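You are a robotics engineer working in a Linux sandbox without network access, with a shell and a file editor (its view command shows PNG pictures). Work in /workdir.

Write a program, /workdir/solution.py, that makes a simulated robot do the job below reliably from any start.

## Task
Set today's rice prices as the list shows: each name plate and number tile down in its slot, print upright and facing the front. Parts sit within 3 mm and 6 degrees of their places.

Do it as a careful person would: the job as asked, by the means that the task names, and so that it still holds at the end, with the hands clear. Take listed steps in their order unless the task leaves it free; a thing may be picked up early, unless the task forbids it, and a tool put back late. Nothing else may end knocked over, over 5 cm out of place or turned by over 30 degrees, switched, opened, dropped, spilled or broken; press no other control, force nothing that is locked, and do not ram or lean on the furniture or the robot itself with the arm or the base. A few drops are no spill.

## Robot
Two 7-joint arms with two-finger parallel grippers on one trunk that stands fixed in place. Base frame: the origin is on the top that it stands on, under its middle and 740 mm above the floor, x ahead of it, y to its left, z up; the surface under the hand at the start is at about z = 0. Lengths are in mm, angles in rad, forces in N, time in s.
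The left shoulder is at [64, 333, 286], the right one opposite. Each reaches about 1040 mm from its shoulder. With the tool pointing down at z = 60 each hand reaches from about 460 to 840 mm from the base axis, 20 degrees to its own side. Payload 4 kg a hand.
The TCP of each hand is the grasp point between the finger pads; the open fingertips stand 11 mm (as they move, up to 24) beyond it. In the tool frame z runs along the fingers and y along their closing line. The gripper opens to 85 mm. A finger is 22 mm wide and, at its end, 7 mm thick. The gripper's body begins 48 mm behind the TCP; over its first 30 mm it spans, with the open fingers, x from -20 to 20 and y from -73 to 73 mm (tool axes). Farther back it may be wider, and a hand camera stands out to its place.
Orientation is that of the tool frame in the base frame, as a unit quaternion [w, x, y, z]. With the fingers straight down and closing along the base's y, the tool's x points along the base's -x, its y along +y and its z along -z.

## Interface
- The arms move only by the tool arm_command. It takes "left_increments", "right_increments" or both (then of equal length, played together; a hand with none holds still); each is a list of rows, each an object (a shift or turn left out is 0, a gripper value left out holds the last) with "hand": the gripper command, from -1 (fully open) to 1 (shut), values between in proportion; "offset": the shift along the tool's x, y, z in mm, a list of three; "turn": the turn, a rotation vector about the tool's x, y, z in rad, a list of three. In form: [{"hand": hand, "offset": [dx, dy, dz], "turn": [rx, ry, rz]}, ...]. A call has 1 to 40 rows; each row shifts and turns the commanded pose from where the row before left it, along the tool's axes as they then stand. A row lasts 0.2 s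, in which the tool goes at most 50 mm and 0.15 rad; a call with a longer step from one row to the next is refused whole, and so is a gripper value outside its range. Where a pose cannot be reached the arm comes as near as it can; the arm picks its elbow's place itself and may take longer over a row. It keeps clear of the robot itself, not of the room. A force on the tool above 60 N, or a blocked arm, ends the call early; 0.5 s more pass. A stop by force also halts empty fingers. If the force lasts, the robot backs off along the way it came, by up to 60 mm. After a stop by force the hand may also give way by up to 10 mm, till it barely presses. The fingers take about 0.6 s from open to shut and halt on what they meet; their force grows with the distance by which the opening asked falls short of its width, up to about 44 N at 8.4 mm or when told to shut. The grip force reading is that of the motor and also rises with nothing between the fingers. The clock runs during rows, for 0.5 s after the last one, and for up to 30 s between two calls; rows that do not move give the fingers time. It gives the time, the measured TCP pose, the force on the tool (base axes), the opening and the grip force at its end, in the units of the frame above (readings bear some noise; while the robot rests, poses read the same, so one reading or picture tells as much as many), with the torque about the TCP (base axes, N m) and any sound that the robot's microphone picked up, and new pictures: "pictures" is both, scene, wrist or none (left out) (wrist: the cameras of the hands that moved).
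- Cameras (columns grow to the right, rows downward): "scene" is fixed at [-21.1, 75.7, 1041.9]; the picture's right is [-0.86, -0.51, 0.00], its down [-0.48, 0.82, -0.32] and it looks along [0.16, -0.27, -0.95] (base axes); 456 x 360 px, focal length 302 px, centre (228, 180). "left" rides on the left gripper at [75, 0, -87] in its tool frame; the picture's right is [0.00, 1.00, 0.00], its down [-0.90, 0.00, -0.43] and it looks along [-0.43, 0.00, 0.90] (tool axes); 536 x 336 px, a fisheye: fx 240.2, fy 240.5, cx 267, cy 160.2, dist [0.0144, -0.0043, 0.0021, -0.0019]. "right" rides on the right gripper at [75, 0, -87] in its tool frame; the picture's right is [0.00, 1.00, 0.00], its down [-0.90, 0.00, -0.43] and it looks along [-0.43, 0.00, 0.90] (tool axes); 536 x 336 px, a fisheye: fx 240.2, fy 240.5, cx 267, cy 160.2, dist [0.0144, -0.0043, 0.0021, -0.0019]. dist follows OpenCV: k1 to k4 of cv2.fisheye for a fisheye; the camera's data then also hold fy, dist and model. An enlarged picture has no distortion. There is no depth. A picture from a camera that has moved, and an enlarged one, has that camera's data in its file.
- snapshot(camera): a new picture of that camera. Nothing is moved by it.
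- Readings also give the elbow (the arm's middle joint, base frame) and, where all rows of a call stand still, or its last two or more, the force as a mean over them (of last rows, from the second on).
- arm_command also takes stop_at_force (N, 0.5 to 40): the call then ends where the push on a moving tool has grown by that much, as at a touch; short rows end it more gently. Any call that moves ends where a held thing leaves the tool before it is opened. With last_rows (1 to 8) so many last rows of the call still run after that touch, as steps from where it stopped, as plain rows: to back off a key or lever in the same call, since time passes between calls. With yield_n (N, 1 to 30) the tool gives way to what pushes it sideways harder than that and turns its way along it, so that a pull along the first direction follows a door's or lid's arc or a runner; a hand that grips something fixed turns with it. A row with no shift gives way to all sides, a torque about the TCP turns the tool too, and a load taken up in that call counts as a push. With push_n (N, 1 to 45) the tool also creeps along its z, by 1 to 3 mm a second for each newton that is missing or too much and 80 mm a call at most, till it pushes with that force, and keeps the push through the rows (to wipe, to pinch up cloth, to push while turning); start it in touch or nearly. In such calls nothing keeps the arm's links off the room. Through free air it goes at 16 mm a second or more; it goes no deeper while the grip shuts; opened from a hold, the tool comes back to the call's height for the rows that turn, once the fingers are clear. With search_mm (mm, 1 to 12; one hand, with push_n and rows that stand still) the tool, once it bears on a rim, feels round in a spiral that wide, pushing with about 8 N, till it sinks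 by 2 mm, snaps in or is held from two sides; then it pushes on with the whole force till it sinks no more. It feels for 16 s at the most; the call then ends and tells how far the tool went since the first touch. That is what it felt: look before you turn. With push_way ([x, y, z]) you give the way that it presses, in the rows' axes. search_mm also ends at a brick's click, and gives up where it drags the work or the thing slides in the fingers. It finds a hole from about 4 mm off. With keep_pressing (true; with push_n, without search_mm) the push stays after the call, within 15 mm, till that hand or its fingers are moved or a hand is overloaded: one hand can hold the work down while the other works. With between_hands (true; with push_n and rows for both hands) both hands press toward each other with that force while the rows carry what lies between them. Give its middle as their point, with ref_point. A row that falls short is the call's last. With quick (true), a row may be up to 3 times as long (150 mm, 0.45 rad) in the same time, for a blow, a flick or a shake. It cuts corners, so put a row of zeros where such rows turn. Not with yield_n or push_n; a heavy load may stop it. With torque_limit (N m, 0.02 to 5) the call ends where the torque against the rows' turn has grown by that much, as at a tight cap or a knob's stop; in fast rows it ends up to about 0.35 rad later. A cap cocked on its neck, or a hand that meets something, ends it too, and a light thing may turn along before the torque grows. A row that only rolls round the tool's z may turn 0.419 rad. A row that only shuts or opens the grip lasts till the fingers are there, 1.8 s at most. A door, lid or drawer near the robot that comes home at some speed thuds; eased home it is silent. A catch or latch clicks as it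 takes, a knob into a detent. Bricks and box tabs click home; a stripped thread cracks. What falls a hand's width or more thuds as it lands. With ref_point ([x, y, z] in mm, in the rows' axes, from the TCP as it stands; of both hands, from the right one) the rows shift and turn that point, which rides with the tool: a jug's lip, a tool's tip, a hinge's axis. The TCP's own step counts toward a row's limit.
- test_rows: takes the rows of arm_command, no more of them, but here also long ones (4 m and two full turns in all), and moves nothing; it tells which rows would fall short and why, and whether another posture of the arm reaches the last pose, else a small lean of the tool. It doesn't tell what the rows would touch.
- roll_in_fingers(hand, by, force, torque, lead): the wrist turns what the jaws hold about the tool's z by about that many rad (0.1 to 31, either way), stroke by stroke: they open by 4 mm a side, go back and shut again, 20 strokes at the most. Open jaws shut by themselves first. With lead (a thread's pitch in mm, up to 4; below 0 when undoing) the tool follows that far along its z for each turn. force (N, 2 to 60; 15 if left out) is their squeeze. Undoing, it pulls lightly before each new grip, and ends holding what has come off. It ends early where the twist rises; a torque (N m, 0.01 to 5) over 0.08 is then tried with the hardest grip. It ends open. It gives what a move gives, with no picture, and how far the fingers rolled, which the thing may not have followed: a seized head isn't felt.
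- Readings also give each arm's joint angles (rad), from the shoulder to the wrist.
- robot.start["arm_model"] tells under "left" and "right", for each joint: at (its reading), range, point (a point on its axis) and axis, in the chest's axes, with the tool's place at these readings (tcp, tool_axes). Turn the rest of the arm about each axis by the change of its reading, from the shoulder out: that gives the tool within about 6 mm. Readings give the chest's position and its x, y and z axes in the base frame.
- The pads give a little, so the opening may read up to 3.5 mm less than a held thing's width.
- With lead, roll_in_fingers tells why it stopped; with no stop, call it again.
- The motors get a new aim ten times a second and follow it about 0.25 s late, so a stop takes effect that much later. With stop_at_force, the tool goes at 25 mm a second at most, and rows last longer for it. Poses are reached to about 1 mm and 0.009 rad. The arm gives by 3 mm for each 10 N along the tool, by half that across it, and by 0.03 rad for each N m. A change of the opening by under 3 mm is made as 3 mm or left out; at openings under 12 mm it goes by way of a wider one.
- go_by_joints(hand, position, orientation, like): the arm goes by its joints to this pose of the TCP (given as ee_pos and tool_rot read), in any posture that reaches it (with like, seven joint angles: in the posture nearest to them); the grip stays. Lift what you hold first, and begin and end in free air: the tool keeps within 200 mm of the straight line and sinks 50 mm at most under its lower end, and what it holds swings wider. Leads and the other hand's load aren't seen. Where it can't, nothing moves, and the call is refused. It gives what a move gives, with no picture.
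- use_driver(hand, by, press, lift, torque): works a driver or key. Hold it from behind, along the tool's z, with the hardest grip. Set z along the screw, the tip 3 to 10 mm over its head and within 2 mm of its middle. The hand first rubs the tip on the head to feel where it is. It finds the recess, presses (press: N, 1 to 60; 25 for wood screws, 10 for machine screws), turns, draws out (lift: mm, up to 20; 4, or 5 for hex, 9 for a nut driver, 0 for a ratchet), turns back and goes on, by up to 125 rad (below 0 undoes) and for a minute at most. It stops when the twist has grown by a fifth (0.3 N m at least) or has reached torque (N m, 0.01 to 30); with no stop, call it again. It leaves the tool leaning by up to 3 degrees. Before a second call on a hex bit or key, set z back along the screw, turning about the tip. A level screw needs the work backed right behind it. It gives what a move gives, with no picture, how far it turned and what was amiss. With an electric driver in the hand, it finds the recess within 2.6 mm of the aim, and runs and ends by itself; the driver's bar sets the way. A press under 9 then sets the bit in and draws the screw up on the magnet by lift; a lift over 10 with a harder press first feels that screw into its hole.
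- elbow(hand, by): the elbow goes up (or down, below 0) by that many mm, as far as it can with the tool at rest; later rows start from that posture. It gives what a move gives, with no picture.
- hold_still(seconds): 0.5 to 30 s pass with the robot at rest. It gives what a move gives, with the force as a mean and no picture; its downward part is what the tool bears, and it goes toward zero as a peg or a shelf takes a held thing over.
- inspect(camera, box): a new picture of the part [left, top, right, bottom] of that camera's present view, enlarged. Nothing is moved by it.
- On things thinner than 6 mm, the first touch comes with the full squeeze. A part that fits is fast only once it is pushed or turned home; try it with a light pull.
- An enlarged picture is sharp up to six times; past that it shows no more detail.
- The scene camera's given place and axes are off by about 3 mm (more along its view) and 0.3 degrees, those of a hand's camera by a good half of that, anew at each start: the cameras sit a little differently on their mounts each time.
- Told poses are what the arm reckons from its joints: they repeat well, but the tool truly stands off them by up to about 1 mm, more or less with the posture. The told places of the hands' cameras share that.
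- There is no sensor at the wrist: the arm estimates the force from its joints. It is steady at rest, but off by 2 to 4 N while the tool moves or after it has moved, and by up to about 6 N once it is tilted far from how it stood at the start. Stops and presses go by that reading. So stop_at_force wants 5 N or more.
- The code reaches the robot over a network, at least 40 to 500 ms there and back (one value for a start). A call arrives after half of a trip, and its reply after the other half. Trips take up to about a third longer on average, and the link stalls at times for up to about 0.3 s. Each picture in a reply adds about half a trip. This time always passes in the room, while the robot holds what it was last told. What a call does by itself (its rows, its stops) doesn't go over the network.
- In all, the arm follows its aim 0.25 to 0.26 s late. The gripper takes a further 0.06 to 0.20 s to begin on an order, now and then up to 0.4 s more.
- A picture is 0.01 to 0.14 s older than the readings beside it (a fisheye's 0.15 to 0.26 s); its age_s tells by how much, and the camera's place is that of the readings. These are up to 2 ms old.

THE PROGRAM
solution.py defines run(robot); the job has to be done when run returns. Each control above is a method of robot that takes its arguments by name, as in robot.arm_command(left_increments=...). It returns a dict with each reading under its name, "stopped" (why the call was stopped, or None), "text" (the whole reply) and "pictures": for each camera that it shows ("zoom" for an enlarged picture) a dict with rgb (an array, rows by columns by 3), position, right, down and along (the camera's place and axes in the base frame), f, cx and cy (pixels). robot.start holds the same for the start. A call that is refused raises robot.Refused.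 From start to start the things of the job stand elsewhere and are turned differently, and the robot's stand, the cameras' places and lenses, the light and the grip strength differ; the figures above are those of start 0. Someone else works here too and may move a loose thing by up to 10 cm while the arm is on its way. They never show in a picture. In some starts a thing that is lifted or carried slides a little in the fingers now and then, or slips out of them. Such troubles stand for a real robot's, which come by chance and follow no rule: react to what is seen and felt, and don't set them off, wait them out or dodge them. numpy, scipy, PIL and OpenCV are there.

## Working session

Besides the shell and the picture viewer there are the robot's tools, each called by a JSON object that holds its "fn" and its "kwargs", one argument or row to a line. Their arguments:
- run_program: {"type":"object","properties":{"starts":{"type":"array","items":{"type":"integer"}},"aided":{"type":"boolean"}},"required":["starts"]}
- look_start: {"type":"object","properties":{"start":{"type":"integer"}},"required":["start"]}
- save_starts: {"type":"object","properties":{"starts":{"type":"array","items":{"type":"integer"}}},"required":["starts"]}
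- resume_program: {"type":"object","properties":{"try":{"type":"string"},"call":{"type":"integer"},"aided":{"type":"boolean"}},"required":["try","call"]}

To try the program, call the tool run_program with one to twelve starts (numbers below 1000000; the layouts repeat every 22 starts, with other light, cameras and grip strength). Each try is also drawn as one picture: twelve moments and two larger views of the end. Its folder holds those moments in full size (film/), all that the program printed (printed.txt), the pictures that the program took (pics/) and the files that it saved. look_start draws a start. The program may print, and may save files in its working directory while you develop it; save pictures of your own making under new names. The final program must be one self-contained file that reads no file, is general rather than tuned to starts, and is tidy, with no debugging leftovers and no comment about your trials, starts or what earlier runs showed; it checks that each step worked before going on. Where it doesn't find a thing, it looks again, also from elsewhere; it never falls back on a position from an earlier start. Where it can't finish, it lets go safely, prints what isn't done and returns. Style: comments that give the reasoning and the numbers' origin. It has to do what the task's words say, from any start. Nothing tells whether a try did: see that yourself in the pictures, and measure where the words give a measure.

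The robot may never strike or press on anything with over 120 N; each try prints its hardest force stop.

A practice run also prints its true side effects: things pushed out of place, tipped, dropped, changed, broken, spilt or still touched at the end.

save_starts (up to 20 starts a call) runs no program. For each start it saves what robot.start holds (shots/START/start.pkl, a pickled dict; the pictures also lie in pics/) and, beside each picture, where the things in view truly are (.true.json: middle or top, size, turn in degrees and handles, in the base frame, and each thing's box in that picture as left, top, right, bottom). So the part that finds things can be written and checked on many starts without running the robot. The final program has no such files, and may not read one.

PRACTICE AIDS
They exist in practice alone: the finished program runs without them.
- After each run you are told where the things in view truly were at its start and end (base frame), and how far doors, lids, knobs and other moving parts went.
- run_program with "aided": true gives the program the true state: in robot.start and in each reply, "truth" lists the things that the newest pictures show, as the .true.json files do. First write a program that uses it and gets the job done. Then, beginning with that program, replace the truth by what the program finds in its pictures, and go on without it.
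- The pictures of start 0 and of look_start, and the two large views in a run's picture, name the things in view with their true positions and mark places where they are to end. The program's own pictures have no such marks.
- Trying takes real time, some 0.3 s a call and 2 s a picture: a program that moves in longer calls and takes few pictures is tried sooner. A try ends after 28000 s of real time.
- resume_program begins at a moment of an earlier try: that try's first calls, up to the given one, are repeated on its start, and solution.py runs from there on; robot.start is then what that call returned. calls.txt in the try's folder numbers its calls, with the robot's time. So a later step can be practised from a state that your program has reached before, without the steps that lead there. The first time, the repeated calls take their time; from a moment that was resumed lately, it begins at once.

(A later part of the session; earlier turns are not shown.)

{"fn": "run_program", "kwargs": {
  "starts": [20,21,110,111,112,113,114,115,116,117,118,119]
}}

```text
start 20: the program ran to its end; ended at 549 s after 318 calls; force stops 0; side effects: none; picture: runs/037_start20/film.png
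truly, at the start (base frame, mm): red rice plate middle [170.0, 138.0, 48.0], turned -92.0 degrees; white rice plate middle [114.0, 140.0, 48.0], turned -92.0 degrees; brown rice plate middle [167.0, 18.0, 48.0], turned -92.0 degrees; sticky rice plate middle [111.0, 20.0, 48.0], turned -92.0 degrees; number five tile middle [448.0, -355.0, 48.0], turned -92.0 degrees; number two tile middle [399.0, -354.0, 48.0], turned -92.0 degrees; number four tile middle [349.0, -352.0, 48.0], turned -92.0 degrees; number four tile middle [446.0, -425.0, 48.0], turned -92.0 degrees; number eight tile middle [396.0, -424.0, 48.0], turned -92.0 degrees; number seven tile middle [346.0, -422.0, 48.0], turned -92.0 degrees; number six tile middle [444.0, -495.0, 48.0], turned -92.0 degrees; number six tile middle [344.0, -492.0, 48.0], turned -92.0 degrees; rice price list middle [599.0, -142.0, 173.0], turned -86.0 degrees; number three tile middle [394.0, -494.0, 48.0], turned -92.0 degrees; box lid middle [586.0, 211.0, 67.0], turned -93.0 degrees; digit holder middle [396.0, -424.0, 15.0], turned -92.0 degrees
truly, at the end (base frame, mm): red rice plate middle [376.0, -85.0, 122.0], turned -85.0 degrees; white rice plate middle [330.0, -88.0, 98.0], turned -85.0 degrees; brown rice plate middle [284.0, -92.0, 74.0], turned -85.0 degrees; sticky rice plate middle [238.0, -96.0, 50.0], turned -85.0 degrees; number five tile middle [338.0, -181.0, 98.0], turned -85.0 degrees; number two tile middle [250.0, -243.0, 50.0], turned -85.0 degrees; number four tile middle [342.0, -235.0, 98.0], turned -85.0 degrees; number four tile middle [296.0, -238.0, 74.0], turned -85.0 degrees; number eight tile middle [388.0, -231.0, 122.0], turned -85.0 degrees; number seven tile middle [245.0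, -188.0, 50.0], turned -85.0 degrees; number six tile middle [292.0, -185.0, 74.0], turned -85.0 degrees; number six tile middle [384.0, -177.0, 122.0], turned -85.0 degrees; number three tile middle [393.0, -494.0, 48.0], turned -91.0 degrees; flour carton middle [506.0, 443.0, 45.0], turned -86.0 degrees
tile from seat 9: it did not go into the socket
All prices are set.

start 21: the program ran to its end; ended at 572 s after 317 calls; force stops 0; side effects: none; picture: runs/037_start21/film.png
truly, at the start (base frame, mm): red rice plate middle [307.0, 642.0, 48.0], turned -106.0 degrees; white rice plate middle [253.0, 657.0, 48.0], turned -106.0 degrees; brown rice plate middle [274.0, 527.0, 48.0], turned -106.0 degrees; sticky rice plate middle [220.0, 542.0, 48.0], turned -106.0 degrees; number five tile middle [230.0, 125.0, 48.0], turned -73.0 degrees; number two tile middle [182.0, 110.0, 48.0], turned -73.0 degrees; number four tile middle [135.0, 95.0, 48.0], turned -73.0 degrees; number four tile middle [251.0, 58.0, 48.0], turned -73.0 degrees; number eight tile middle [203.0, 43.0, 48.0], turned -73.0 degrees; number seven tile middle [155.0, 28.0, 48.0], turned -73.0 degrees; number six tile middle [271.0, -9.0, 48.0], turned -73.0 degrees; number six tile middle [176.0, -39.0, 48.0], turned -73.0 degrees; right clip middle [520.0, 572.0, 53.0], turned to -0.0 degrees (shut 0.0, open 100.0); rice price list middle [561.0, 235.0, 173.0], turned -77.0 degrees; number three tile middle [224.0, -24.0, 48.0], turned -73.0 degrees; box lid middle [527.0, 670.0, 67.0], turned -94.0 degrees
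truly, at the end (base frame, mm): red rice plate middle [314.0, 376.0, 122.0], turned -86.0 degrees; white rice plate middle [269.0, 373.0, 98.0], turned -85.0 degrees; brown rice plate middle [223.0, 369.0, 74.0], turned -86.0 degrees; sticky rice plate middle [177.0, 366.0, 50.0], turned -86.0 degrees; number five tile middle [276.0, 280.0, 98.0], turned -86.0 degrees; number two tile middle [188.0, 219.0, 50.0], turned -85.0 degrees; number four tile middle [234.0, 222.0, 74.0], turned -85.0 degrees; number four tile middle [280.0, 226.0, 98.0], turned -85.0 degrees; number eight tile middle [326.0, 229.0, 122.0], turned -86.0 degrees; number seven tile middle [184.0, 273.0, 50.0], turned -85.0 degrees; number six tile middle [322.0, 283.0, 122.0], turned -86.0 degrees; number six tile middle [230.0, 276.0, 74.0], turned -85.0 degrees; plate holder middle [263.0, 592.0, 15.0], turned -106.0 degrees; box lid middle [527.0, 670.0, 67.0], turned -94.0 degrees; right clip middle [520.0, 572.0, 53.0], turned to -0.0 degrees (shut 0.0, open 100.0)
truly, parts that move: right clip turns from 0 (shut) to 100 (open) degrees: -0 at the start, -0 to -0 on the way, -0 at the end
All prices are set.

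start 110: the program ran to its end; ended at 624 s after 309 calls; force stops 0; side effects: none; picture: runs/037_start110/film.png
truly, at the start (base frame, mm): red rice plate middle [191.0, 189.0, 48.0], turned -80.0 degrees; white rice plate middle [135.0, 179.0, 48.0], turned -80.0 degrees; brown rice plate middle [212.0, 71.0, 48.0], turned -80.0 degrees; sticky rice plate middle [157.0, 61.0, 48.0], turned -80.0 degrees; number five tile middle [284.0, -346.0, 48.0], turned -101.0 degrees; number two tile middle [234.0, -337.0, 48.0], turned -101.0 degrees; number four tile middle [185.0, -327.0, 48.0], turned -101.0 degrees; number four tile middle [270.0, -415.0, 48.0], turned -101.0 degrees; number eight tile middle [221.0, -406.0, 48.0], turned -101.0 degrees; number seven tile middle [172.0, -396.0, 48.0], turned -101.0 degrees; number six tile middle [257.0, -484.0, 48.0], turned -101.0 degrees; number six tile middle [159.0, -465.0, 48.0], turned -101.0 degrees; rice price list middle [589.0, -213.0, 173.0], turned -84.0 degrees; number three tile middle [208.0, -474.0, 48.0], turned -101.0 degrees; right clip middle [584.0, 114.0, 53.0], turned to -0.0 degrees (shut 0.0, open 100.0); digit holder middle [221.0, -406.0, 15.0], turned -101.0 degrees
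truly, at the end (base frame, mm): red rice plate middle [373.0, -77.0, 122.0], turned -87.0 degrees; white rice plate middle [328.0, -80.0, 98.0], turned -87.0 degrees; brown rice plate middle [282.0, -83.0, 74.0], turned -87.0 degrees; sticky rice plate middle [236.0, -85.0, 50.0], turned -87.0 degrees; number five tile middle [332.0, -173.0, 98.0], turned -87.0 degrees; number two tile middle [243.0, -232.0, 50.0], turned -87.0 degrees; number four tile middle [335.0, -227.0, 98.0], turned -87.0 degrees; number four tile middle [289.0, -230.0, 74.0], turned -87.0 degrees; number eight tile middle [381.0, -225.0, 122.0], turned -87.0 degrees; number seven tile middle [241.0, -178.0, 50.0], turned -87.0 degrees; number six tile middle [287.0, -176.0, 74.0], turned -87.0 degrees; number six tile middle [378.0, -170.0, 122.0], turned -87.0 degrees; number three tile middle [208.0, -474.0, 48.0], turned -101.0 degrees; flour carton middle [519.0, 446.0, 45.0], turned -88.0 degrees
truly, parts that move: right clip turns from 0 (shut) to 100 (open) degrees: -0 at the start, -0 to -0 on the way, -0 at the end
All prices are set.

start 111: the program ran to its end; ended at 535 s after 316 calls; force stops 0; side effects: none; picture: runs/037_start111/film.png
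truly, at the start (base frame, mm): red rice plate middle [228.0, 151.0, 48.0], turned -78.0 degrees; white rice plate middle [173.0, 140.0, 48.0], turned -78.0 degrees; brown rice plate middle [253.0, 34.0, 48.0], turned -78.0 degrees; sticky rice plate middle [198.0, 22.0, 48.0], turned -78.0 degrees; number five tile middle [480.0, -429.0, 48.0], turned -88.0 degrees; number two tile middle [430.0, -430.0, 48.0], turned -88.0 degrees; number four tile middle [381.0, -432.0, 48.0], turned -88.0 degrees; number four tile middle [483.0, -499.0, 48.0], turned -88.0 degrees; number eight tile middle [433.0, -500.0, 48.0], turned -88.0 degrees; number seven tile middle [383.0, -502.0, 48.0], turned -88.0 degrees; number six tile middle [485.0, -569.0, 48.0], turned -88.0 degrees; number six tile middle [385.0, -572.0, 48.0], turned -88.0 degrees; number three tile middle [435.0, -570.0, 48.0], turned -88.0 degrees; rice price list middle [638.0, -238.0, 173.0], turned -87.0 degrees; digit holder middle [433.0, -500.0, 15.0], turned -88.0 degrees; right clip middle [595.0, 36.0, 53.0], turned to -0.0 degrees (shut 0.0, open 100.0)
truly, at the end (base frame, mm): red rice plate middle [388.0, -159.0, 122.0], turned -86.0 degrees; white rice plate middle [342.0, -163.0, 98.0], turned -86.0 degrees; brown rice plate middle [296.0, -166.0, 74.0], turned -86.0 degrees; sticky rice plate middle [250.0, -169.0, 50.0], turned -86.0 degrees; number five tile middle [348.0, -256.0, 98.0], turned -86.0 degrees; number two tile middle [260.0, -316.0, 50.0], turned -86.0 degrees; number four tile middle [352.0, -309.0, 98.0], turned -86.0 degrees; number four tile middle [306.0, -313.0, 74.0], turned -86.0 degrees; number eight tile middle [397.0, -306.0, 122.0], turned -86.0 degrees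; number seven tile middle [257.0, -262.0, 50.0], turned -86.0 degrees; number six tile middle [303.0, -259.0, 74.0], turned -86.0 degrees; number six tile middle [394.0, -252.0, 122.0], turned -86.0 degrees; number three tile middle [434.0, -570.0, 48.0], turned -88.0 degrees; flour carton middle [524.0, 366.0, 45.0], turned -87.0 degrees; digit holder middle [431.0, -500.0, 15.0], turned -88.0 degrees
truly, parts that move: right clip turns from 0 (shut) to 100 (open) degrees: -0 at the start, -0 to -0 on the way, -0 at the end
All prices are set.

start 112: the program ran to its end; ended at 536 s after 316 calls; force stops 0; side effects: none; picture: runs/037_start112/film.png
truly, at the start (base frame, mm): red rice plate middle [387.0, 629.0, 48.0], turned -97.0 degrees; white rice plate middle [331.0, 636.0, 48.0], turned -97.0 degrees; brown rice plate middle [371.0, 510.0, 48.0], turned -97.0 degrees; sticky rice plate middle [316.0, 517.0, 48.0], turned -97.0 degrees; number five tile middle [223.0, 91.0, 48.0], turned -82.0 degrees; number two tile middle [174.0, 84.0, 48.0], turned -82.0 degrees; number four tile middle [124.0, 77.0, 48.0], turned -82.0 degrees; number four tile middle [233.0, 22.0, 48.0], turned -82.0 degrees; number eight tile middle [184.0, 15.0, 48.0], turned -82.0 degrees; number seven tile middle [135.0, 7.0, 48.0], turned -82.0 degrees; number six tile middle [244.0, -47.0, 48.0], turned -82.0 degrees; number six tile middle [145.0, -62.0, 48.0], turned -82.0 degrees; rice price list middle [522.0, 166.0, 173.0], turned -93.0 degrees; number three tile middle [194.0, -55.0, 48.0], turned -82.0 degrees; digit holder middle [184.0, 15.0, 15.0], turned -82.0 degrees; right clip middle [591.0, 481.0, 53.0], turned to -0.0 degrees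 (shut 0.0, open 100.0)
truly, at the end (base frame, mm): red rice plate middle [353.0, 325.0, 122.0], turned -96.0 degrees; white rice plate middle [307.0, 329.0, 98.0], turned -96.0 degrees; brown rice plate middle [262.0, 335.0, 74.0], turned -96.0 degrees; sticky rice plate middle [216.0, 339.0, 50.0], turned -96.0 degrees; number five tile middle [298.0, 237.0, 98.0], turned -96.0 degrees; number two tile middle [201.0, 193.0, 50.0], turned -96.0 degrees; number four tile middle [292.0, 183.0, 98.0], turned -96.0 degrees; number four tile middle [246.0, 188.0, 74.0], turned -96.0 degrees; number eight tile middle [338.0, 178.0, 122.0], turned -96.0 degrees; number seven tile middle [206.0, 247.0, 50.0], turned -97.0 degrees; number six tile middle [252.0, 241.0, 74.0], turned -96.0 degrees; number six tile middle [344.0, 231.0, 122.0], turned -96.0 degrees; salt carton middle [459.0, -319.0, 45.0], turned -95.0 degrees; plate holder middle [351.0, 573.0, 15.0], turned -98.0 degrees
truly, parts that move: right clip turns from 0 (shut) to 100 (open) degrees: -0 at the start, -0 to -0 on the way, -0 at the end
All prices are set.

start 113: the program ran to its end; ended at 581 s after 341 calls; force stops 0; side effects: none; picture: runs/037_start113/film.png
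truly, at the start (base frame, mm): red rice plate middle [246.0, 131.0, 48.0], turned -83.0 degrees; white rice plate middle [191.0, 124.0, 48.0], turned -83.0 degrees; brown rice plate middle [262.0, 12.0, 48.0], turned -83.0 degrees; sticky rice plate middle [206.0, 5.0, 48.0], turned -83.0 degrees; number five tile middle [300.0, -418.0, 48.0], turned -73.0 degrees; number two tile middle [252.0, -432.0, 48.0], turned -73.0 degrees; number four tile middle [204.0, -446.0, 48.0], turned -73.0 degrees; number four tile middle [319.0, -485.0, 48.0], turned -73.0 degrees; number eight tile middle [271.0, -499.0, 48.0], turned -73.0 degrees; number seven tile middle [224.0, -513.0, 48.0], turned -73.0 degrees; number six tile middle [339.0, -552.0, 48.0], turned -73.0 degrees; number six tile middle [243.0, -580.0, 48.0], turned -73.0 degrees; right clip middle [537.0, 23.0, 53.0], turned to -0.0 degrees (shut 0.0, open 100.0); rice price list middle [562.0, -285.0, 173.0], turned -86.0 degrees; number three tile middle [291.0, -566.0, 48.0], turned -73.0 degrees; box lid middle [548.0, 121.0, 67.0], turned -96.0 degrees
truly, at the end (base frame, mm): red rice plate middle [323.0, -164.0, 122.0], turned -88.0 degrees; white rice plate middle [277.0, -166.0, 98.0], turned -88.0 degrees; brown rice plate middle [231.0, -167.0, 74.0], turned -88.0 degrees; sticky rice plate middle [185.0, -170.0, 50.0], turned -88.0 degrees; number five tile middle [280.0, -259.0, 98.0], turned -88.0 degrees; number two tile middle [190.0, -317.0, 50.0], turned -88.0 degrees; number four tile middle [236.0, -314.0, 74.0], turned -88.0 degrees; number four tile middle [282.0, -313.0, 98.0], turned -88.0 degrees; number eight tile middle [328.0, -311.0, 122.0], turned -88.0 degrees; number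 seven tile middle [188.0, -263.0, 50.0], turned -88.0 degrees; number six tile middle [326.0, -257.0, 122.0], turned -89.0 degrees; number six tile middle [234.0, -261.0, 74.0], turned -88.0 degrees; number three tile middle [291.0, -566.0, 48.0], turned -73.0 degrees; flour carton middle [478.0, 356.0, 45.0], turned -89.0 degrees; digit holder middle [271.0, -499.0, 15.0], turned -73.0 degrees
truly, parts that move: right clip turns from 0 (shut) to 100 (open) degrees: -0 at the start, -0 to -0 on the way, -0 at the end; left clip turns from 0 (shut) to 100 (open) degrees: -0 at the start, -0 to -0 on the way, -0 at the end
All prices are set.

start 114: the program ran to its end; ended at 574 s after 321 calls; force stops 0; side effects: none; picture: runs/037_start114/film.png
truly, at the start (base frame, mm): red rice plate middle [224.0, 151.0, 48.0], turned -107.0 degrees; white rice plate middle [171.0, 168.0, 48.0], turned -107.0 degrees; brown rice plate middle [189.0, 37.0, 48.0], turned -107.0 degrees; sticky rice plate middle [135.0, 53.0, 48.0], turned -107.0 degrees; number five tile middle [368.0, -468.0, 48.0], turned -111.0 degrees; number two tile middle [322.0, -450.0, 48.0], turned -111.0 degrees; number four tile middle [275.0, -432.0, 48.0], turned -111.0 degrees; number four tile middle [343.0, -534.0, 48.0], turned -111.0 degrees; number eight tile middle [297.0, -516.0, 48.0], turned -111.0 degrees; number seven tile middle [250.0, -498.0, 48.0], turned -111.0 degrees; number six tile middle [318.0, -599.0, 48.0], turned -111.0 degrees; number six tile middle [225.0, -563.0, 48.0], turned -111.0 degrees; rice price list middle [551.0, -245.0, 173.0], turned -92.0 degrees; right clip middle [548.0, 53.0, 53.0], turned to -0.0 degrees (shut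 0.0, open 100.0); box lid middle [555.0, 151.0, 67.0], turned -94.0 degrees; clip box middle [555.0, 151.0, 32.0], turned -94.0 degrees
truly, at the end (base frame, mm): red rice plate middle [341.0, -142.0, 122.0], turned -86.0 degrees; white rice plate middle [295.0, -145.0, 98.0], turned -86.0 degrees; brown rice plate middle [249.0, -150.0, 74.0], turned -86.0 degrees; sticky rice plate middle [204.0, -152.0, 50.0], turned -86.0 degrees; number five tile middle [302.0, -239.0, 98.0], turned -86.0 degrees; number two tile middle [214.0, -299.0, 50.0], turned -86.0 degrees; number four tile middle [306.0, -293.0, 98.0], turned -86.0 degrees; number four tile middle [260.0, -296.0, 74.0], turned -86.0 degrees; number eight tile middle [352.0, -289.0, 122.0], turned -86.0 degrees; number seven tile middle [209.0, -246.0, 50.0], turned -86.0 degrees; number six tile middle [256.0, -242.0, 74.0], turned -86.0 degrees; number six tile middle [348.0, -236.0, 122.0], turned -86.0 degrees; number three tile middle [270.0, -580.0, 48.0], turned -111.0 degrees; flour carton middle [476.0, 383.0, 45.0], turned -87.0 degrees; digit holder middle [295.0, -515.0, 15.0], turned -111.0 degrees
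truly, parts that move: right clip turns from 0 (shut) to 100 (open) degrees: -0 at the start, -0 to -0 on the way, -0 at the end
All prices are set.

start 115: the program ran to its end; ended at 649 s after 323 calls; force stops 0; side effects: none; picture: runs/037_start115/film.png
truly, at the start (base frame, mm): red rice plate middle [228.0, 93.0, 48.0], turned -64.0 degrees; white rice plate middle [177.0, 69.0, 48.0], turned -64.0 degrees; brown rice plate middle [280.0, -15.0, 48.0], turned -64.0 degrees; sticky rice plate middle [229.0, -39.0, 48.0], turned -64.0 degrees; number five tile middle [373.0, -493.0, 48.0], turned -107.0 degrees; number two tile middle [326.0, -479.0, 48.0], turned -107.0 degrees; number four tile middle [278.0, -465.0, 48.0], turned -107.0 degrees; number four tile middle [353.0, -560.0, 48.0], turned -107.0 degrees; number eight tile middle [305.0, -546.0, 48.0], turned -107.0 degrees; number seven tile middle [258.0, -532.0, 48.0], turned -107.0 degrees; number six tile middle [333.0, -628.0, 48.0], turned -107.0 degrees; number six tile middle [238.0, -599.0, 48.0], turned -107.0 degrees; number three tile middle [285.0, -613.0, 48.0], turned -107.0 degrees; digit holder middle [305.0, -546.0, 15.0], turned -107.0 degrees; rice price list middle [559.0, -332.0, 173.0], turned -86.0 degrees; right clip middle [581.0, -56.0, 53.0], turned to -0.0 degrees (shut 0.0, open 100.0)
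truly, at the end (base frame, mm): red rice plate middle [349.0, -219.0, 122.0], turned -94.0 degrees; white rice plate middle [303.0, -217.0, 98.0], turned -94.0 degrees; brown rice plate middle [257.0, -213.0, 74.0], turned -94.0 degrees; sticky rice plate middle [211.0, -210.0, 50.0], turned -94.0 degrees; number five tile middle [296.0, -308.0, 98.0], turned -94.0 degrees; number two tile middle [200.0, -356.0, 50.0], turned -94.0 degrees; number four tile middle [246.0, -360.0, 74.0], turned -94.0 degrees; number four tile middle [292.0, -363.0, 98.0], turned -94.0 degrees; number eight tile middle [338.0, -366.0, 122.0], turned -95.0 degrees; number seven tile middle [204.0, -302.0, 50.0], turned -94.0 degrees; number six tile middle [250.0, -305.0, 74.0], turned -94.0 degrees; number six tile middle [342.0, -313.0, 122.0], turned -94.0 degrees; number three tile middle [285.0, -613.0, 48.0], turned -107.0 degrees; digit holder middle [305.0, -546.0, 15.0], turned -107.0 degrees
truly, parts that move: right clip turns from 0 (shut) to 100 (open) degrees: -0 at the start, -0 to -0 on the way, -0 at the end; left clip turns from 0 (shut) to 100 (open) degrees: -0 at the start, -0 to -0 on the way, -0 at the end
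All prices are set.

start 116: the program ran to its end; ended at 663 s after 344 calls; force stops 0; side effects: none; picture: runs/037_start116/film.png
truly, at the start (base frame, mm): red rice plate middle [234.0, 48.0, 48.0], turned -115.0 degrees; white rice plate middle [184.0, 72.0, 48.0], turned -115.0 degrees; brown rice plate middle [184.0, -61.0, 48.0], turned -115.0 degrees; sticky rice plate middle [133.0, -37.0, 48.0], turned -115.0 degrees; number five tile middle [330.0, -507.0, 48.0], turned -73.0 degrees; number two tile middle [282.0, -522.0, 48.0], turned -73.0 degrees; number four tile middle [234.0, -537.0, 48.0], turned -73.0 degrees; number four tile middle [350.0, -574.0, 48.0], turned -73.0 degrees; number eight tile middle [303.0, -589.0, 48.0], turned -73.0 degrees; number seven tile middle [255.0, -604.0, 48.0], turned -73.0 degrees; number six tile middle [371.0, -641.0, 48.0], turned -73.0 degrees; number six tile middle [276.0, -671.0, 48.0], turned -73.0 degrees; right clip middle [559.0, -45.0, 53.0], turned to -0.0 degrees (shut 0.0, open 100.0); box lid middle [573.0, 53.0, 67.0], turned -98.0 degrees; number three tile middle [323.0, -656.0, 48.0], turned -73.0 degrees; rice price list middle [573.0, -379.0, 173.0], turned -99.0 degrees
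truly, at the end (base frame, mm): red rice plate middle [339.0, -224.0, 122.0], turned -90.0 degrees; white rice plate middle [293.0, -224.0, 98.0], turned -90.0 degrees; brown rice plate middle [247.0, -225.0, 74.0], turned -90.0 degrees; sticky rice plate middle [200.0, -225.0, 50.0], turned -90.0 degrees; number five tile middle [293.0, -318.0, 98.0], turned -90.0 degrees; number two tile middle [201.0, -372.0, 50.0], turned -90.0 degrees; number four tile middle [247.0, -372.0, 74.0], turned -90.0 degrees; number four tile middle [293.0, -372.0, 98.0], turned -90.0 degrees; number eight tile middle [339.0, -372.0, 122.0], turned -90.0 degrees; number seven tile middle [201.0, -317.0, 50.0], turned -90.0 degrees; number six tile middle [247.0, -317.0, 74.0], turned -90.0 degrees; number six tile middle [339.0, -318.0, 122.0], turned -90.0 degrees; number three tile middle [323.0, -656.0, 48.0], turned -73.0 degrees; digit holder middle [302.0, -589.0, 15.0], turned -73.0 degrees; flour carton middle [511.0, 290.0, 45.0], turned -91.0 degrees
truly, parts that move: right clip turns from 0 (shut) to 100 (open) degrees: -0 at the start, -0 to -0 on the way, -0 at the end
All prices are set.

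start 117: the program ran to its end; ended at 739 s after 368 calls; force stops 0; side effects: none; picture: runs/037_start117/film.png
truly, at the start (base frame, mm): red rice plate middle [228.0, 209.0, 48.0], turned -79.0 degrees; white rice plate middle [173.0, 199.0, 48.0], turned -79.0 degrees; brown rice plate middle [250.0, 91.0, 48.0], turned -79.0 degrees; sticky rice plate middle [195.0, 81.0, 48.0], turned -79.0 degrees; number five tile middle [388.0, -395.0, 48.0], turned -119.0 degrees; number two tile middle [344.0, -371.0, 48.0], turned -119.0 degrees; number four tile middle [301.0, -347.0, 48.0], turned -119.0 degrees; number four tile middle [354.0, -456.0, 48.0], turned -119.0 degrees; number eight tile middle [311.0, -432.0, 48.0], turned -119.0 degrees; number seven tile middle [267.0, -408.0, 48.0], turned -119.0 degrees; number six tile middle [321.0, -517.0, 48.0], turned -119.0 degrees; number six tile middle [233.0, -469.0, 48.0], turned -119.0 degrees; number three tile middle [277.0, -493.0, 48.0], turned -119.0 degrees; digit holder middle [311.0, -432.0, 15.0], turned -119.0 degrees; rice price list middle [575.0, -215.0, 173.0], turned -84.0 degrees; salt carton middle [600.0, -687.0, 45.0], turned -82.0 degrees
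truly, at the end (base frame, mm): red rice plate middle [358.0, -82.0, 122.0], turned -83.0 degrees; white rice plate middle [312.0, -87.0, 98.0], turned -84.0 degrees; brown rice plate middle [266.0, -93.0, 74.0], turned -84.0 degrees; sticky rice plate middle [221.0, -98.0, 50.0], turned -84.0 degrees; number five tile middle [322.0, -180.0, 98.0], turned -84.0 degrees; number two tile middle [237.0, -245.0, 50.0], turned -83.0 degrees; number four tile middle [329.0, -234.0, 98.0], turned -83.0 degrees; number four tile middle [283.0, -239.0, 74.0], turned -83.0 degrees; number eight tile middle [375.0, -228.0, 122.0], turned -83.0 degrees; number seven tile middle [231.0, -191.0, 50.0], turned -83.0 degrees; number six tile middle [277.0, -185.0, 74.0], turned -84.0 degrees; number six tile middle [368.0, -174.0, 122.0], turned -83.0 degrees; number three tile middle [276.0, -493.0, 48.0], turned -119.0 degrees; flour carton middle [469.0, 449.0, 45.0], turned -84.0 degrees; digit holder middle [310.0, -432.0, 15.0], turned -119.0 degrees; left clip middle [561.0, 319.0, 53.0], turned to -0.0 degrees (shut 0.0, open 100.0)
truly, parts that move: right clip turns from 0 (shut) to 100 (open) degrees: -0 at the start, -0 to -0 on the way, -0 at the end; left clip turns from 0 (shut) to 100 (open) degrees: -0 at the start, -0 to -0 on the way, -0 at the end
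plate from seat 1: it did not go into the socket
plate from seat 1: it did not go into the socket
All prices are set.

start 118: the program ran to its end; ended at 522 s after 304 calls; force stops 0; side effects: none; picture: runs/037_start118/film.png
truly, at the start (base frame, mm): red rice plate middle [225.0, 209.0, 48.0], turned -100.0 degrees; white rice plate middle [170.0, 219.0, 48.0], turned -100.0 degrees; brown rice plate middle [204.0, 91.0, 48.0], turned -100.0 degrees; sticky rice plate middle [149.0, 101.0, 48.0], turned -100.0 degrees; number five tile middle [296.0, -338.0, 48.0], turned -99.0 degrees; number two tile middle [247.0, -330.0, 48.0], turned -99.0 degrees; number four tile middle [198.0, -323.0, 48.0], turned -99.0 degrees; number four tile middle [286.0, -407.0, 48.0], turned -99.0 degrees; number eight tile middle [237.0, -399.0, 48.0], turned -99.0 degrees; number seven tile middle [187.0, -392.0, 48.0], turned -99.0 degrees; number six tile middle [276.0, -476.0, 48.0], turned -99.0 degrees; number six tile middle [177.0, -461.0, 48.0], turned -99.0 degrees; rice price list middle [584.0, -137.0, 173.0], turned -84.0 degrees; right clip middle [585.0, 144.0, 53.0], turned to -0.0 degrees (shut 0.0, open 100.0); box lid middle [591.0, 242.0, 67.0], turned -93.0 degrees; number three tile middle [226.0, -469.0, 48.0], turned -99.0 degrees
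truly, at the end (base frame, mm): red rice plate middle [380.0, -53.0, 122.0], turned -85.0 degrees; white rice plate middle [334.0, -57.0, 98.0], turned -85.0 degrees; brown rice plate middle [288.0, -62.0, 74.0], turned -86.0 degrees; sticky rice plate middle [242.0, -65.0, 50.0], turned -86.0 degrees; number five tile middle [342.0, -151.0, 98.0], turned -85.0 degrees; number two tile middle [254.0, -212.0, 50.0], turned -85.0 degrees; number four tile middle [346.0, -205.0, 98.0], turned -85.0 degrees; number four tile middle [300.0, -208.0, 74.0], turned -86.0 degrees; number eight tile middle [392.0, -201.0, 122.0], turned -86.0 degrees; number seven tile middle [250.0, -158.0, 50.0], turned -86.0 degrees; number six tile middle [296.0, -155.0, 74.0], turned -85.0 degrees; number six tile middle [388.0, -147.0, 122.0], turned -85.0 degrees; number three tile middle [226.0, -468.0, 48.0], turned -99.0 degrees; flour carton middle [510.0, 473.0, 45.0], turned -86.0 degrees
truly, parts that move: right clip turns from 0 (shut) to 100 (open) degrees: -0 at the start, -0 to -0 on the way, -0 at the end
All prices are set.

start 119: the program ran to its end; ended at 819 s after 398 calls; force stops 0; side effects: none; picture: runs/037_start119/film.png
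truly, at the start (base frame, mm): red rice plate middle [264.0, 165.0, 48.0], turned -93.0 degrees; white rice plate middle [209.0, 167.0, 48.0], turned -93.0 degrees; brown rice plate middle [259.0, 45.0, 48.0], turned -93.0 degrees; sticky rice plate middle [203.0, 47.0, 48.0], turned -93.0 degrees; number five tile middle [281.0, -436.0, 48.0], turned -91.0 degrees; number two tile middle [231.0, -434.0, 48.0], turned -91.0 degrees; number four tile middle [181.0, -433.0, 48.0], turned -91.0 degrees; number four tile middle [280.0, -506.0, 48.0], turned -91.0 degrees; number eight tile middle [230.0, -504.0, 48.0], turned -91.0 degrees; number seven tile middle [180.0, -503.0, 48.0], turned -91.0 degrees; number six tile middle [278.0, -576.0, 48.0], turned -91.0 degrees; number six tile middle [178.0, -573.0, 48.0], turned -91.0 degrees; number three tile middle [228.0, -574.0, 48.0], turned -91.0 degrees; salt carton middle [489.0, -775.0, 45.0], turned -89.0 degrees; right clip middle [543.0, 34.0, 53.0], turned to -0.0 degrees (shut 0.0, open 100.0); digit holder middle [230.0, -504.0, 15.0], turned -91.0 degrees
truly, at the end (base frame, mm): red rice plate middle [322.0, -144.0, 122.0], turned -90.0 degrees; white rice plate middle [276.0, -144.0, 98.0], turned -90.0 degrees; brown rice plate middle [230.0, -144.0, 74.0], turned -91.0 degrees; sticky rice plate middle [184.0, -144.0, 50.0], turned -91.0 degrees; number five tile middle [275.0, -238.0, 98.0], turned -91.0 degrees; number two tile middle [183.0, -291.0, 50.0], turned -91.0 degrees; number four tile middle [275.0, -292.0, 98.0], turned -90.0 degrees; number four tile middle [229.0, -291.0, 74.0], turned -91.0 degrees; number eight tile middle [321.0, -292.0, 122.0], turned -91.0 degrees; number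 seven tile middle [183.0, -237.0, 50.0], turned -91.0 degrees; number six tile middle [321.0, -237.0, 122.0], turned -90.0 degrees; number six tile middle [229.0, -237.0, 74.0], turned -91.0 degrees; number three tile middle [228.0, -574.0, 48.0], turned -91.0 degrees; flour carton middle [497.0, 369.0, 45.0], turned -91.0 degrees; digit holder middle [230.0, -504.0, 15.0], turned -91.0 degrees; salt carton middle [489.0, -775.0, 45.0], turned -89.0 degrees
truly, parts that move: right clip turns from 0 (shut) to 100 (open) degrees: -0 at the start, -0 to -0 on the way, -0 at the end
tile from seat 2: it slipped out of the fingers
All prices are set.
```

View /workdir/runs/037_start20/film.png

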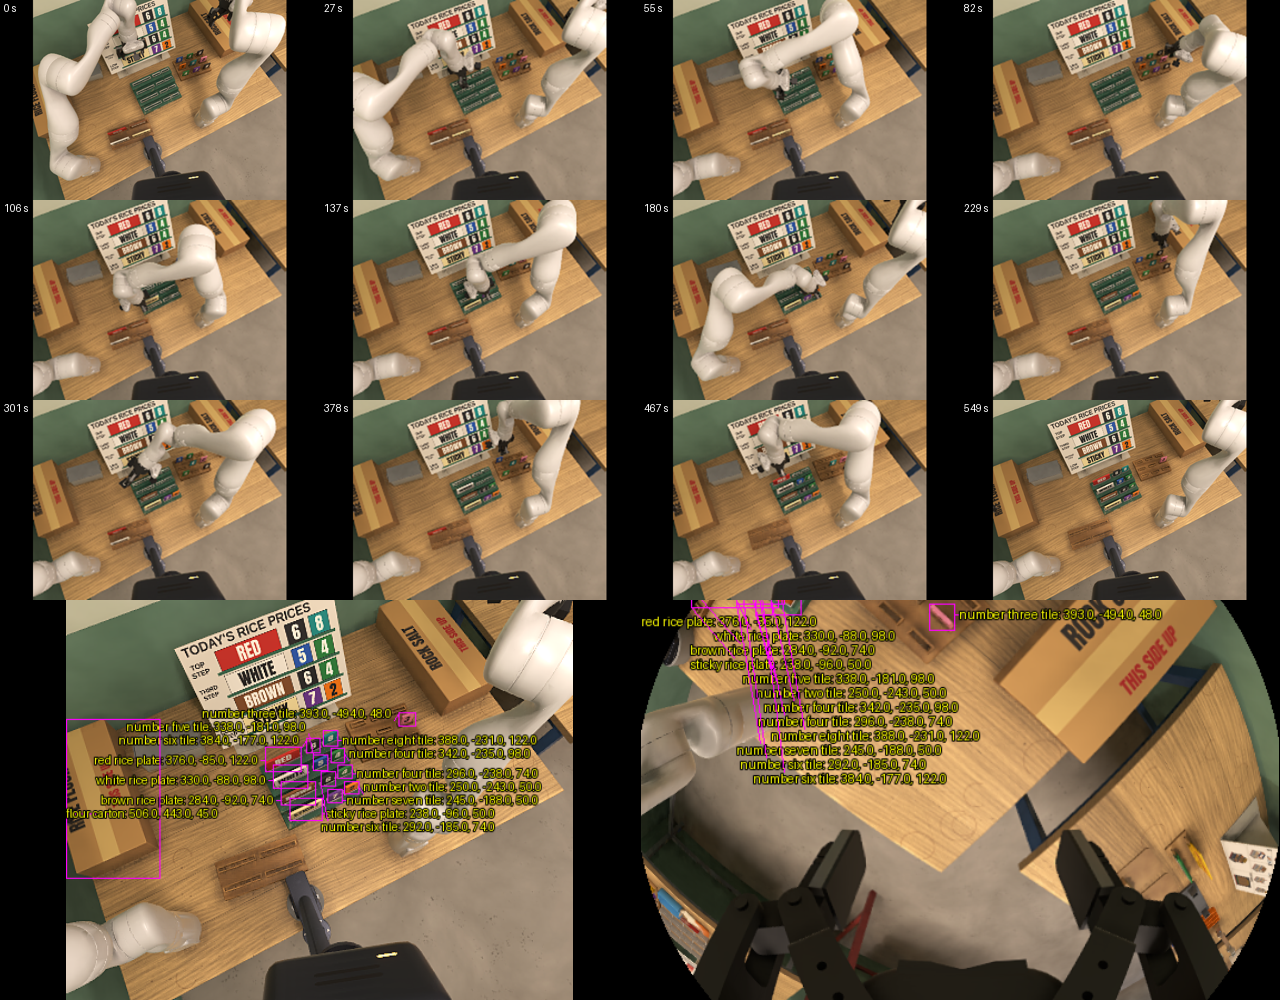

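```bash
cd /workdir && ls runs/037_start117; ls runs/037_start117/pics | tail -8; grep -c . runs/037_start117/calls.txt; python3 - <<'EOF'
import glob, cv2, numpy as np
ims=[]
for s in [20,21]+list(range(110,120)):
    f=sorted(glob.glob(f'/workdir/runs/037_start{s}/pics/*.png'))
    im=cv2.imread(f[-1]); print(s,len(f),f[-1].split('/')[-1],im.shape)
    k=min(460/im.shape[1],400/im.shape[0]); im=cv2.resize(im,None,fx=k,fy=k,interpolation=cv2.INTER_AREA)
    c=np.zeros((400,460,3),np.uint8); c[:im.shape[0],:im.shape[1]]=im[:400,:460]
    cv2.putText(c,str(s),(5,25),0,0.9,(0,255,255),2); ims.append(c)
cv2.imwrite('/tmp/last12.png',np.vstack([np.hstack(ims[i:i+4]) for i in (0,4,8)]))
EOF
```

```text
calls.txt
film
film.png
pics
printed.txt
solution.py
382_zoom.json
382_zoom.png
394_zoom.json
394_zoom.png
402_zoom.json
402_zoom.png
409_zoom.json
409_zoom.png
364
20 54 357_zoom.png (536, 536, 3)
21 52 358_zoom.png (536, 536, 3)
110 52 351_zoom.png (536, 536, 3)
111 52 355_zoom.png (536, 536, 3)
112 52 357_zoom.png (536, 536, 3)
113 59 379_zoom.png (536, 536, 3)
114 52 358_zoom.png (536, 536, 3)
115 52 365_zoom.png (536, 536, 3)
116 55 385_zoom.png (536, 536, 3)
117 56 409_zoom.png (536, 536, 3)
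118 52 340_zoom.png (536, 536, 3)
119 62 445_zoom.png (536, 536, 3)
```

View /tmp/last12.png

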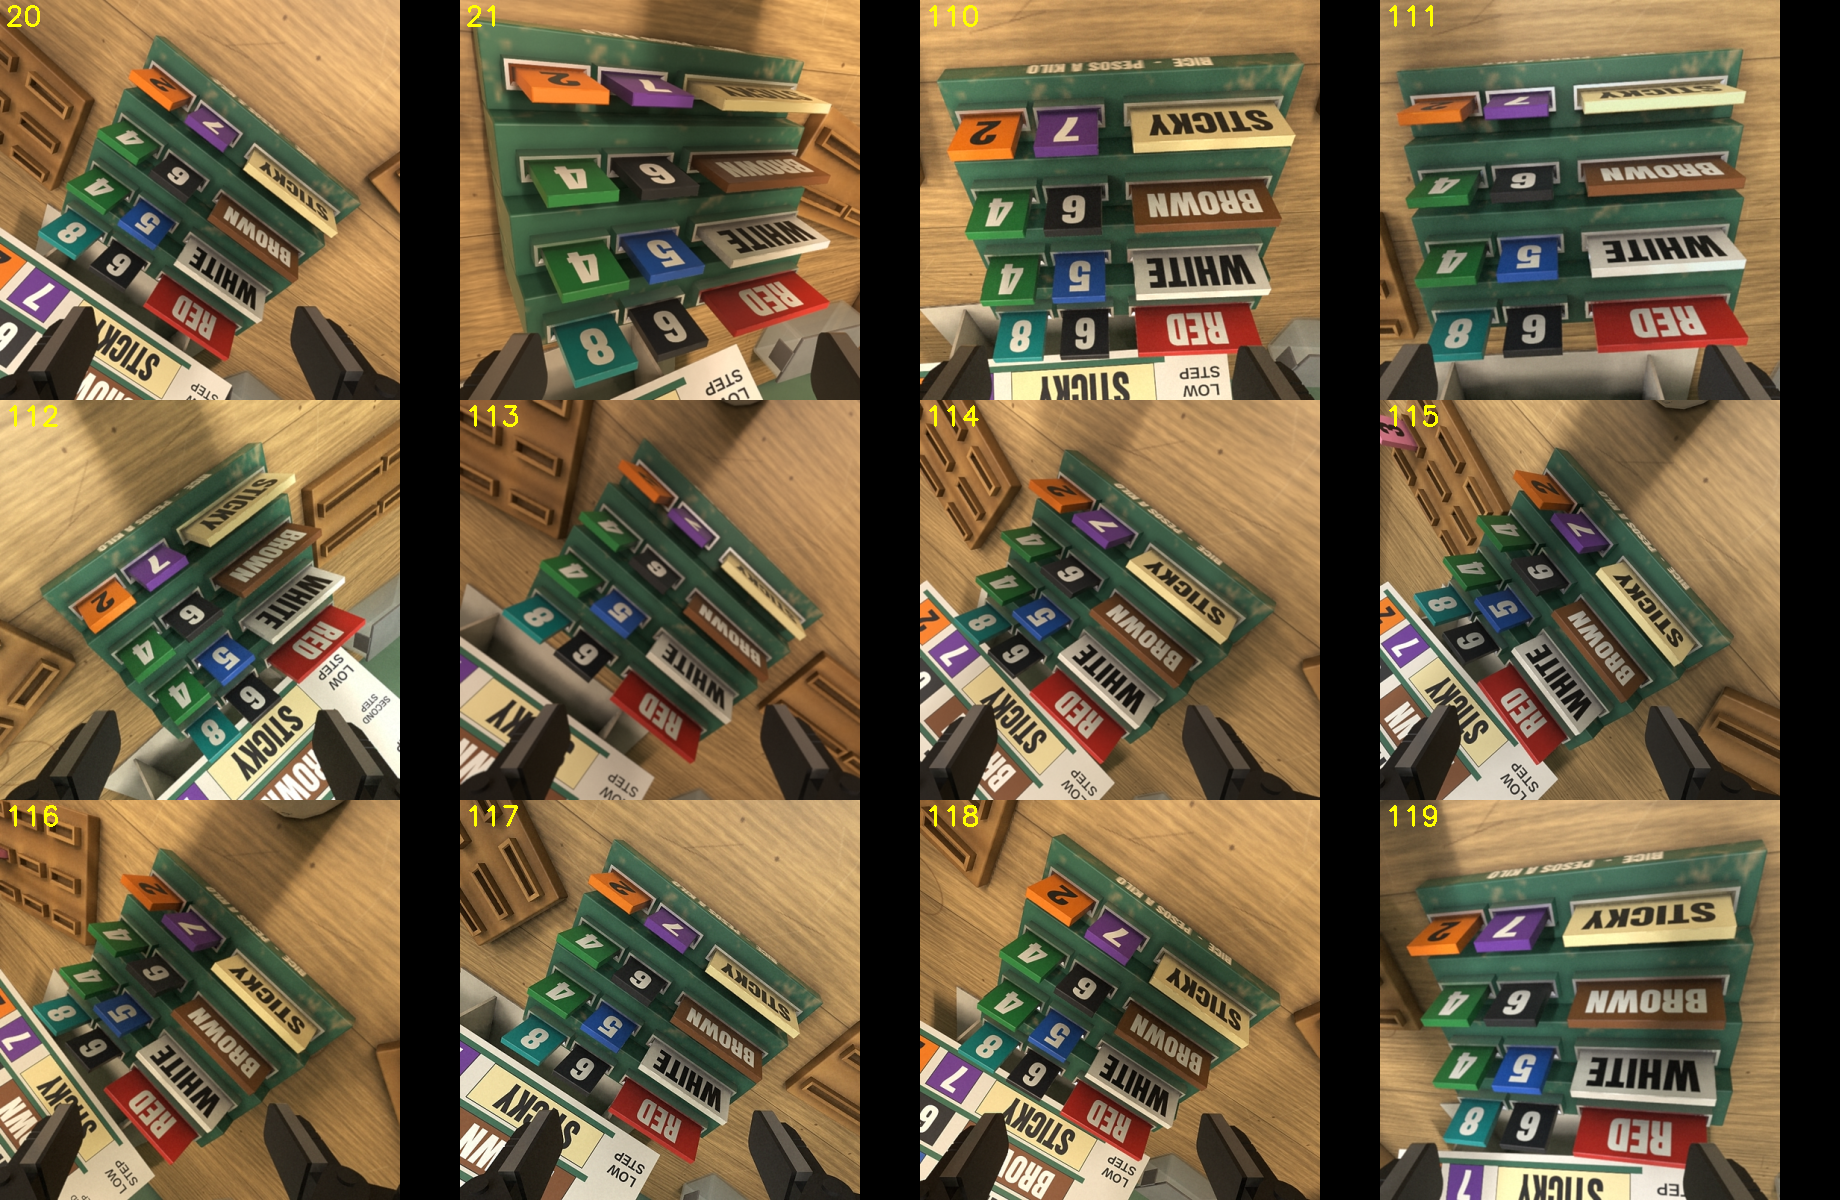

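```bash
cd /workdir && head -5 runs/037_start117/calls.txt; grep -n -B8 -A6 "search_mm" runs/037_start117/calls.txt | cut -c1-260 | head -90
```

```text
1 1.9 s arm_command
2 4.0 s arm_command
3 4.3 s snapshot
4 4.7 s snapshot
5 5.1 s snapshot
```

```bash
cd /workdir && python3 - <<'EOF'
import glob, cv2, numpy as np
for s in (117,20,119):
    f=sorted(glob.glob(f'/workdir/runs/037_start{s}/pics/*.png'))[12:]
    ims=[]
    for p in f:
        im=cv2.imread(p); k=min(220/im.shape[1],220/im.shape[0]); im=cv2.resize(im,None,fx=k,fy=k,interpolation=cv2.INTER_AREA)
        c=np.zeros((220,220,3),np.uint8); c[:im.shape[0],:im.shape[1]]=im[:220,:220]
        cv2.putText(c,p.split('/')[-1][:3],(3,18),0,0.6,(0,255,255),2); ims.append(c)
    while len(ims)%8: ims.append(ims[0]*0)
    cv2.imwrite(f'/tmp/sheet{s}.png',np.vstack([np.hstack(ims[i:i+8]) for i in range(0,len(ims),8)]))
EOF
```

```text
(no output)
```

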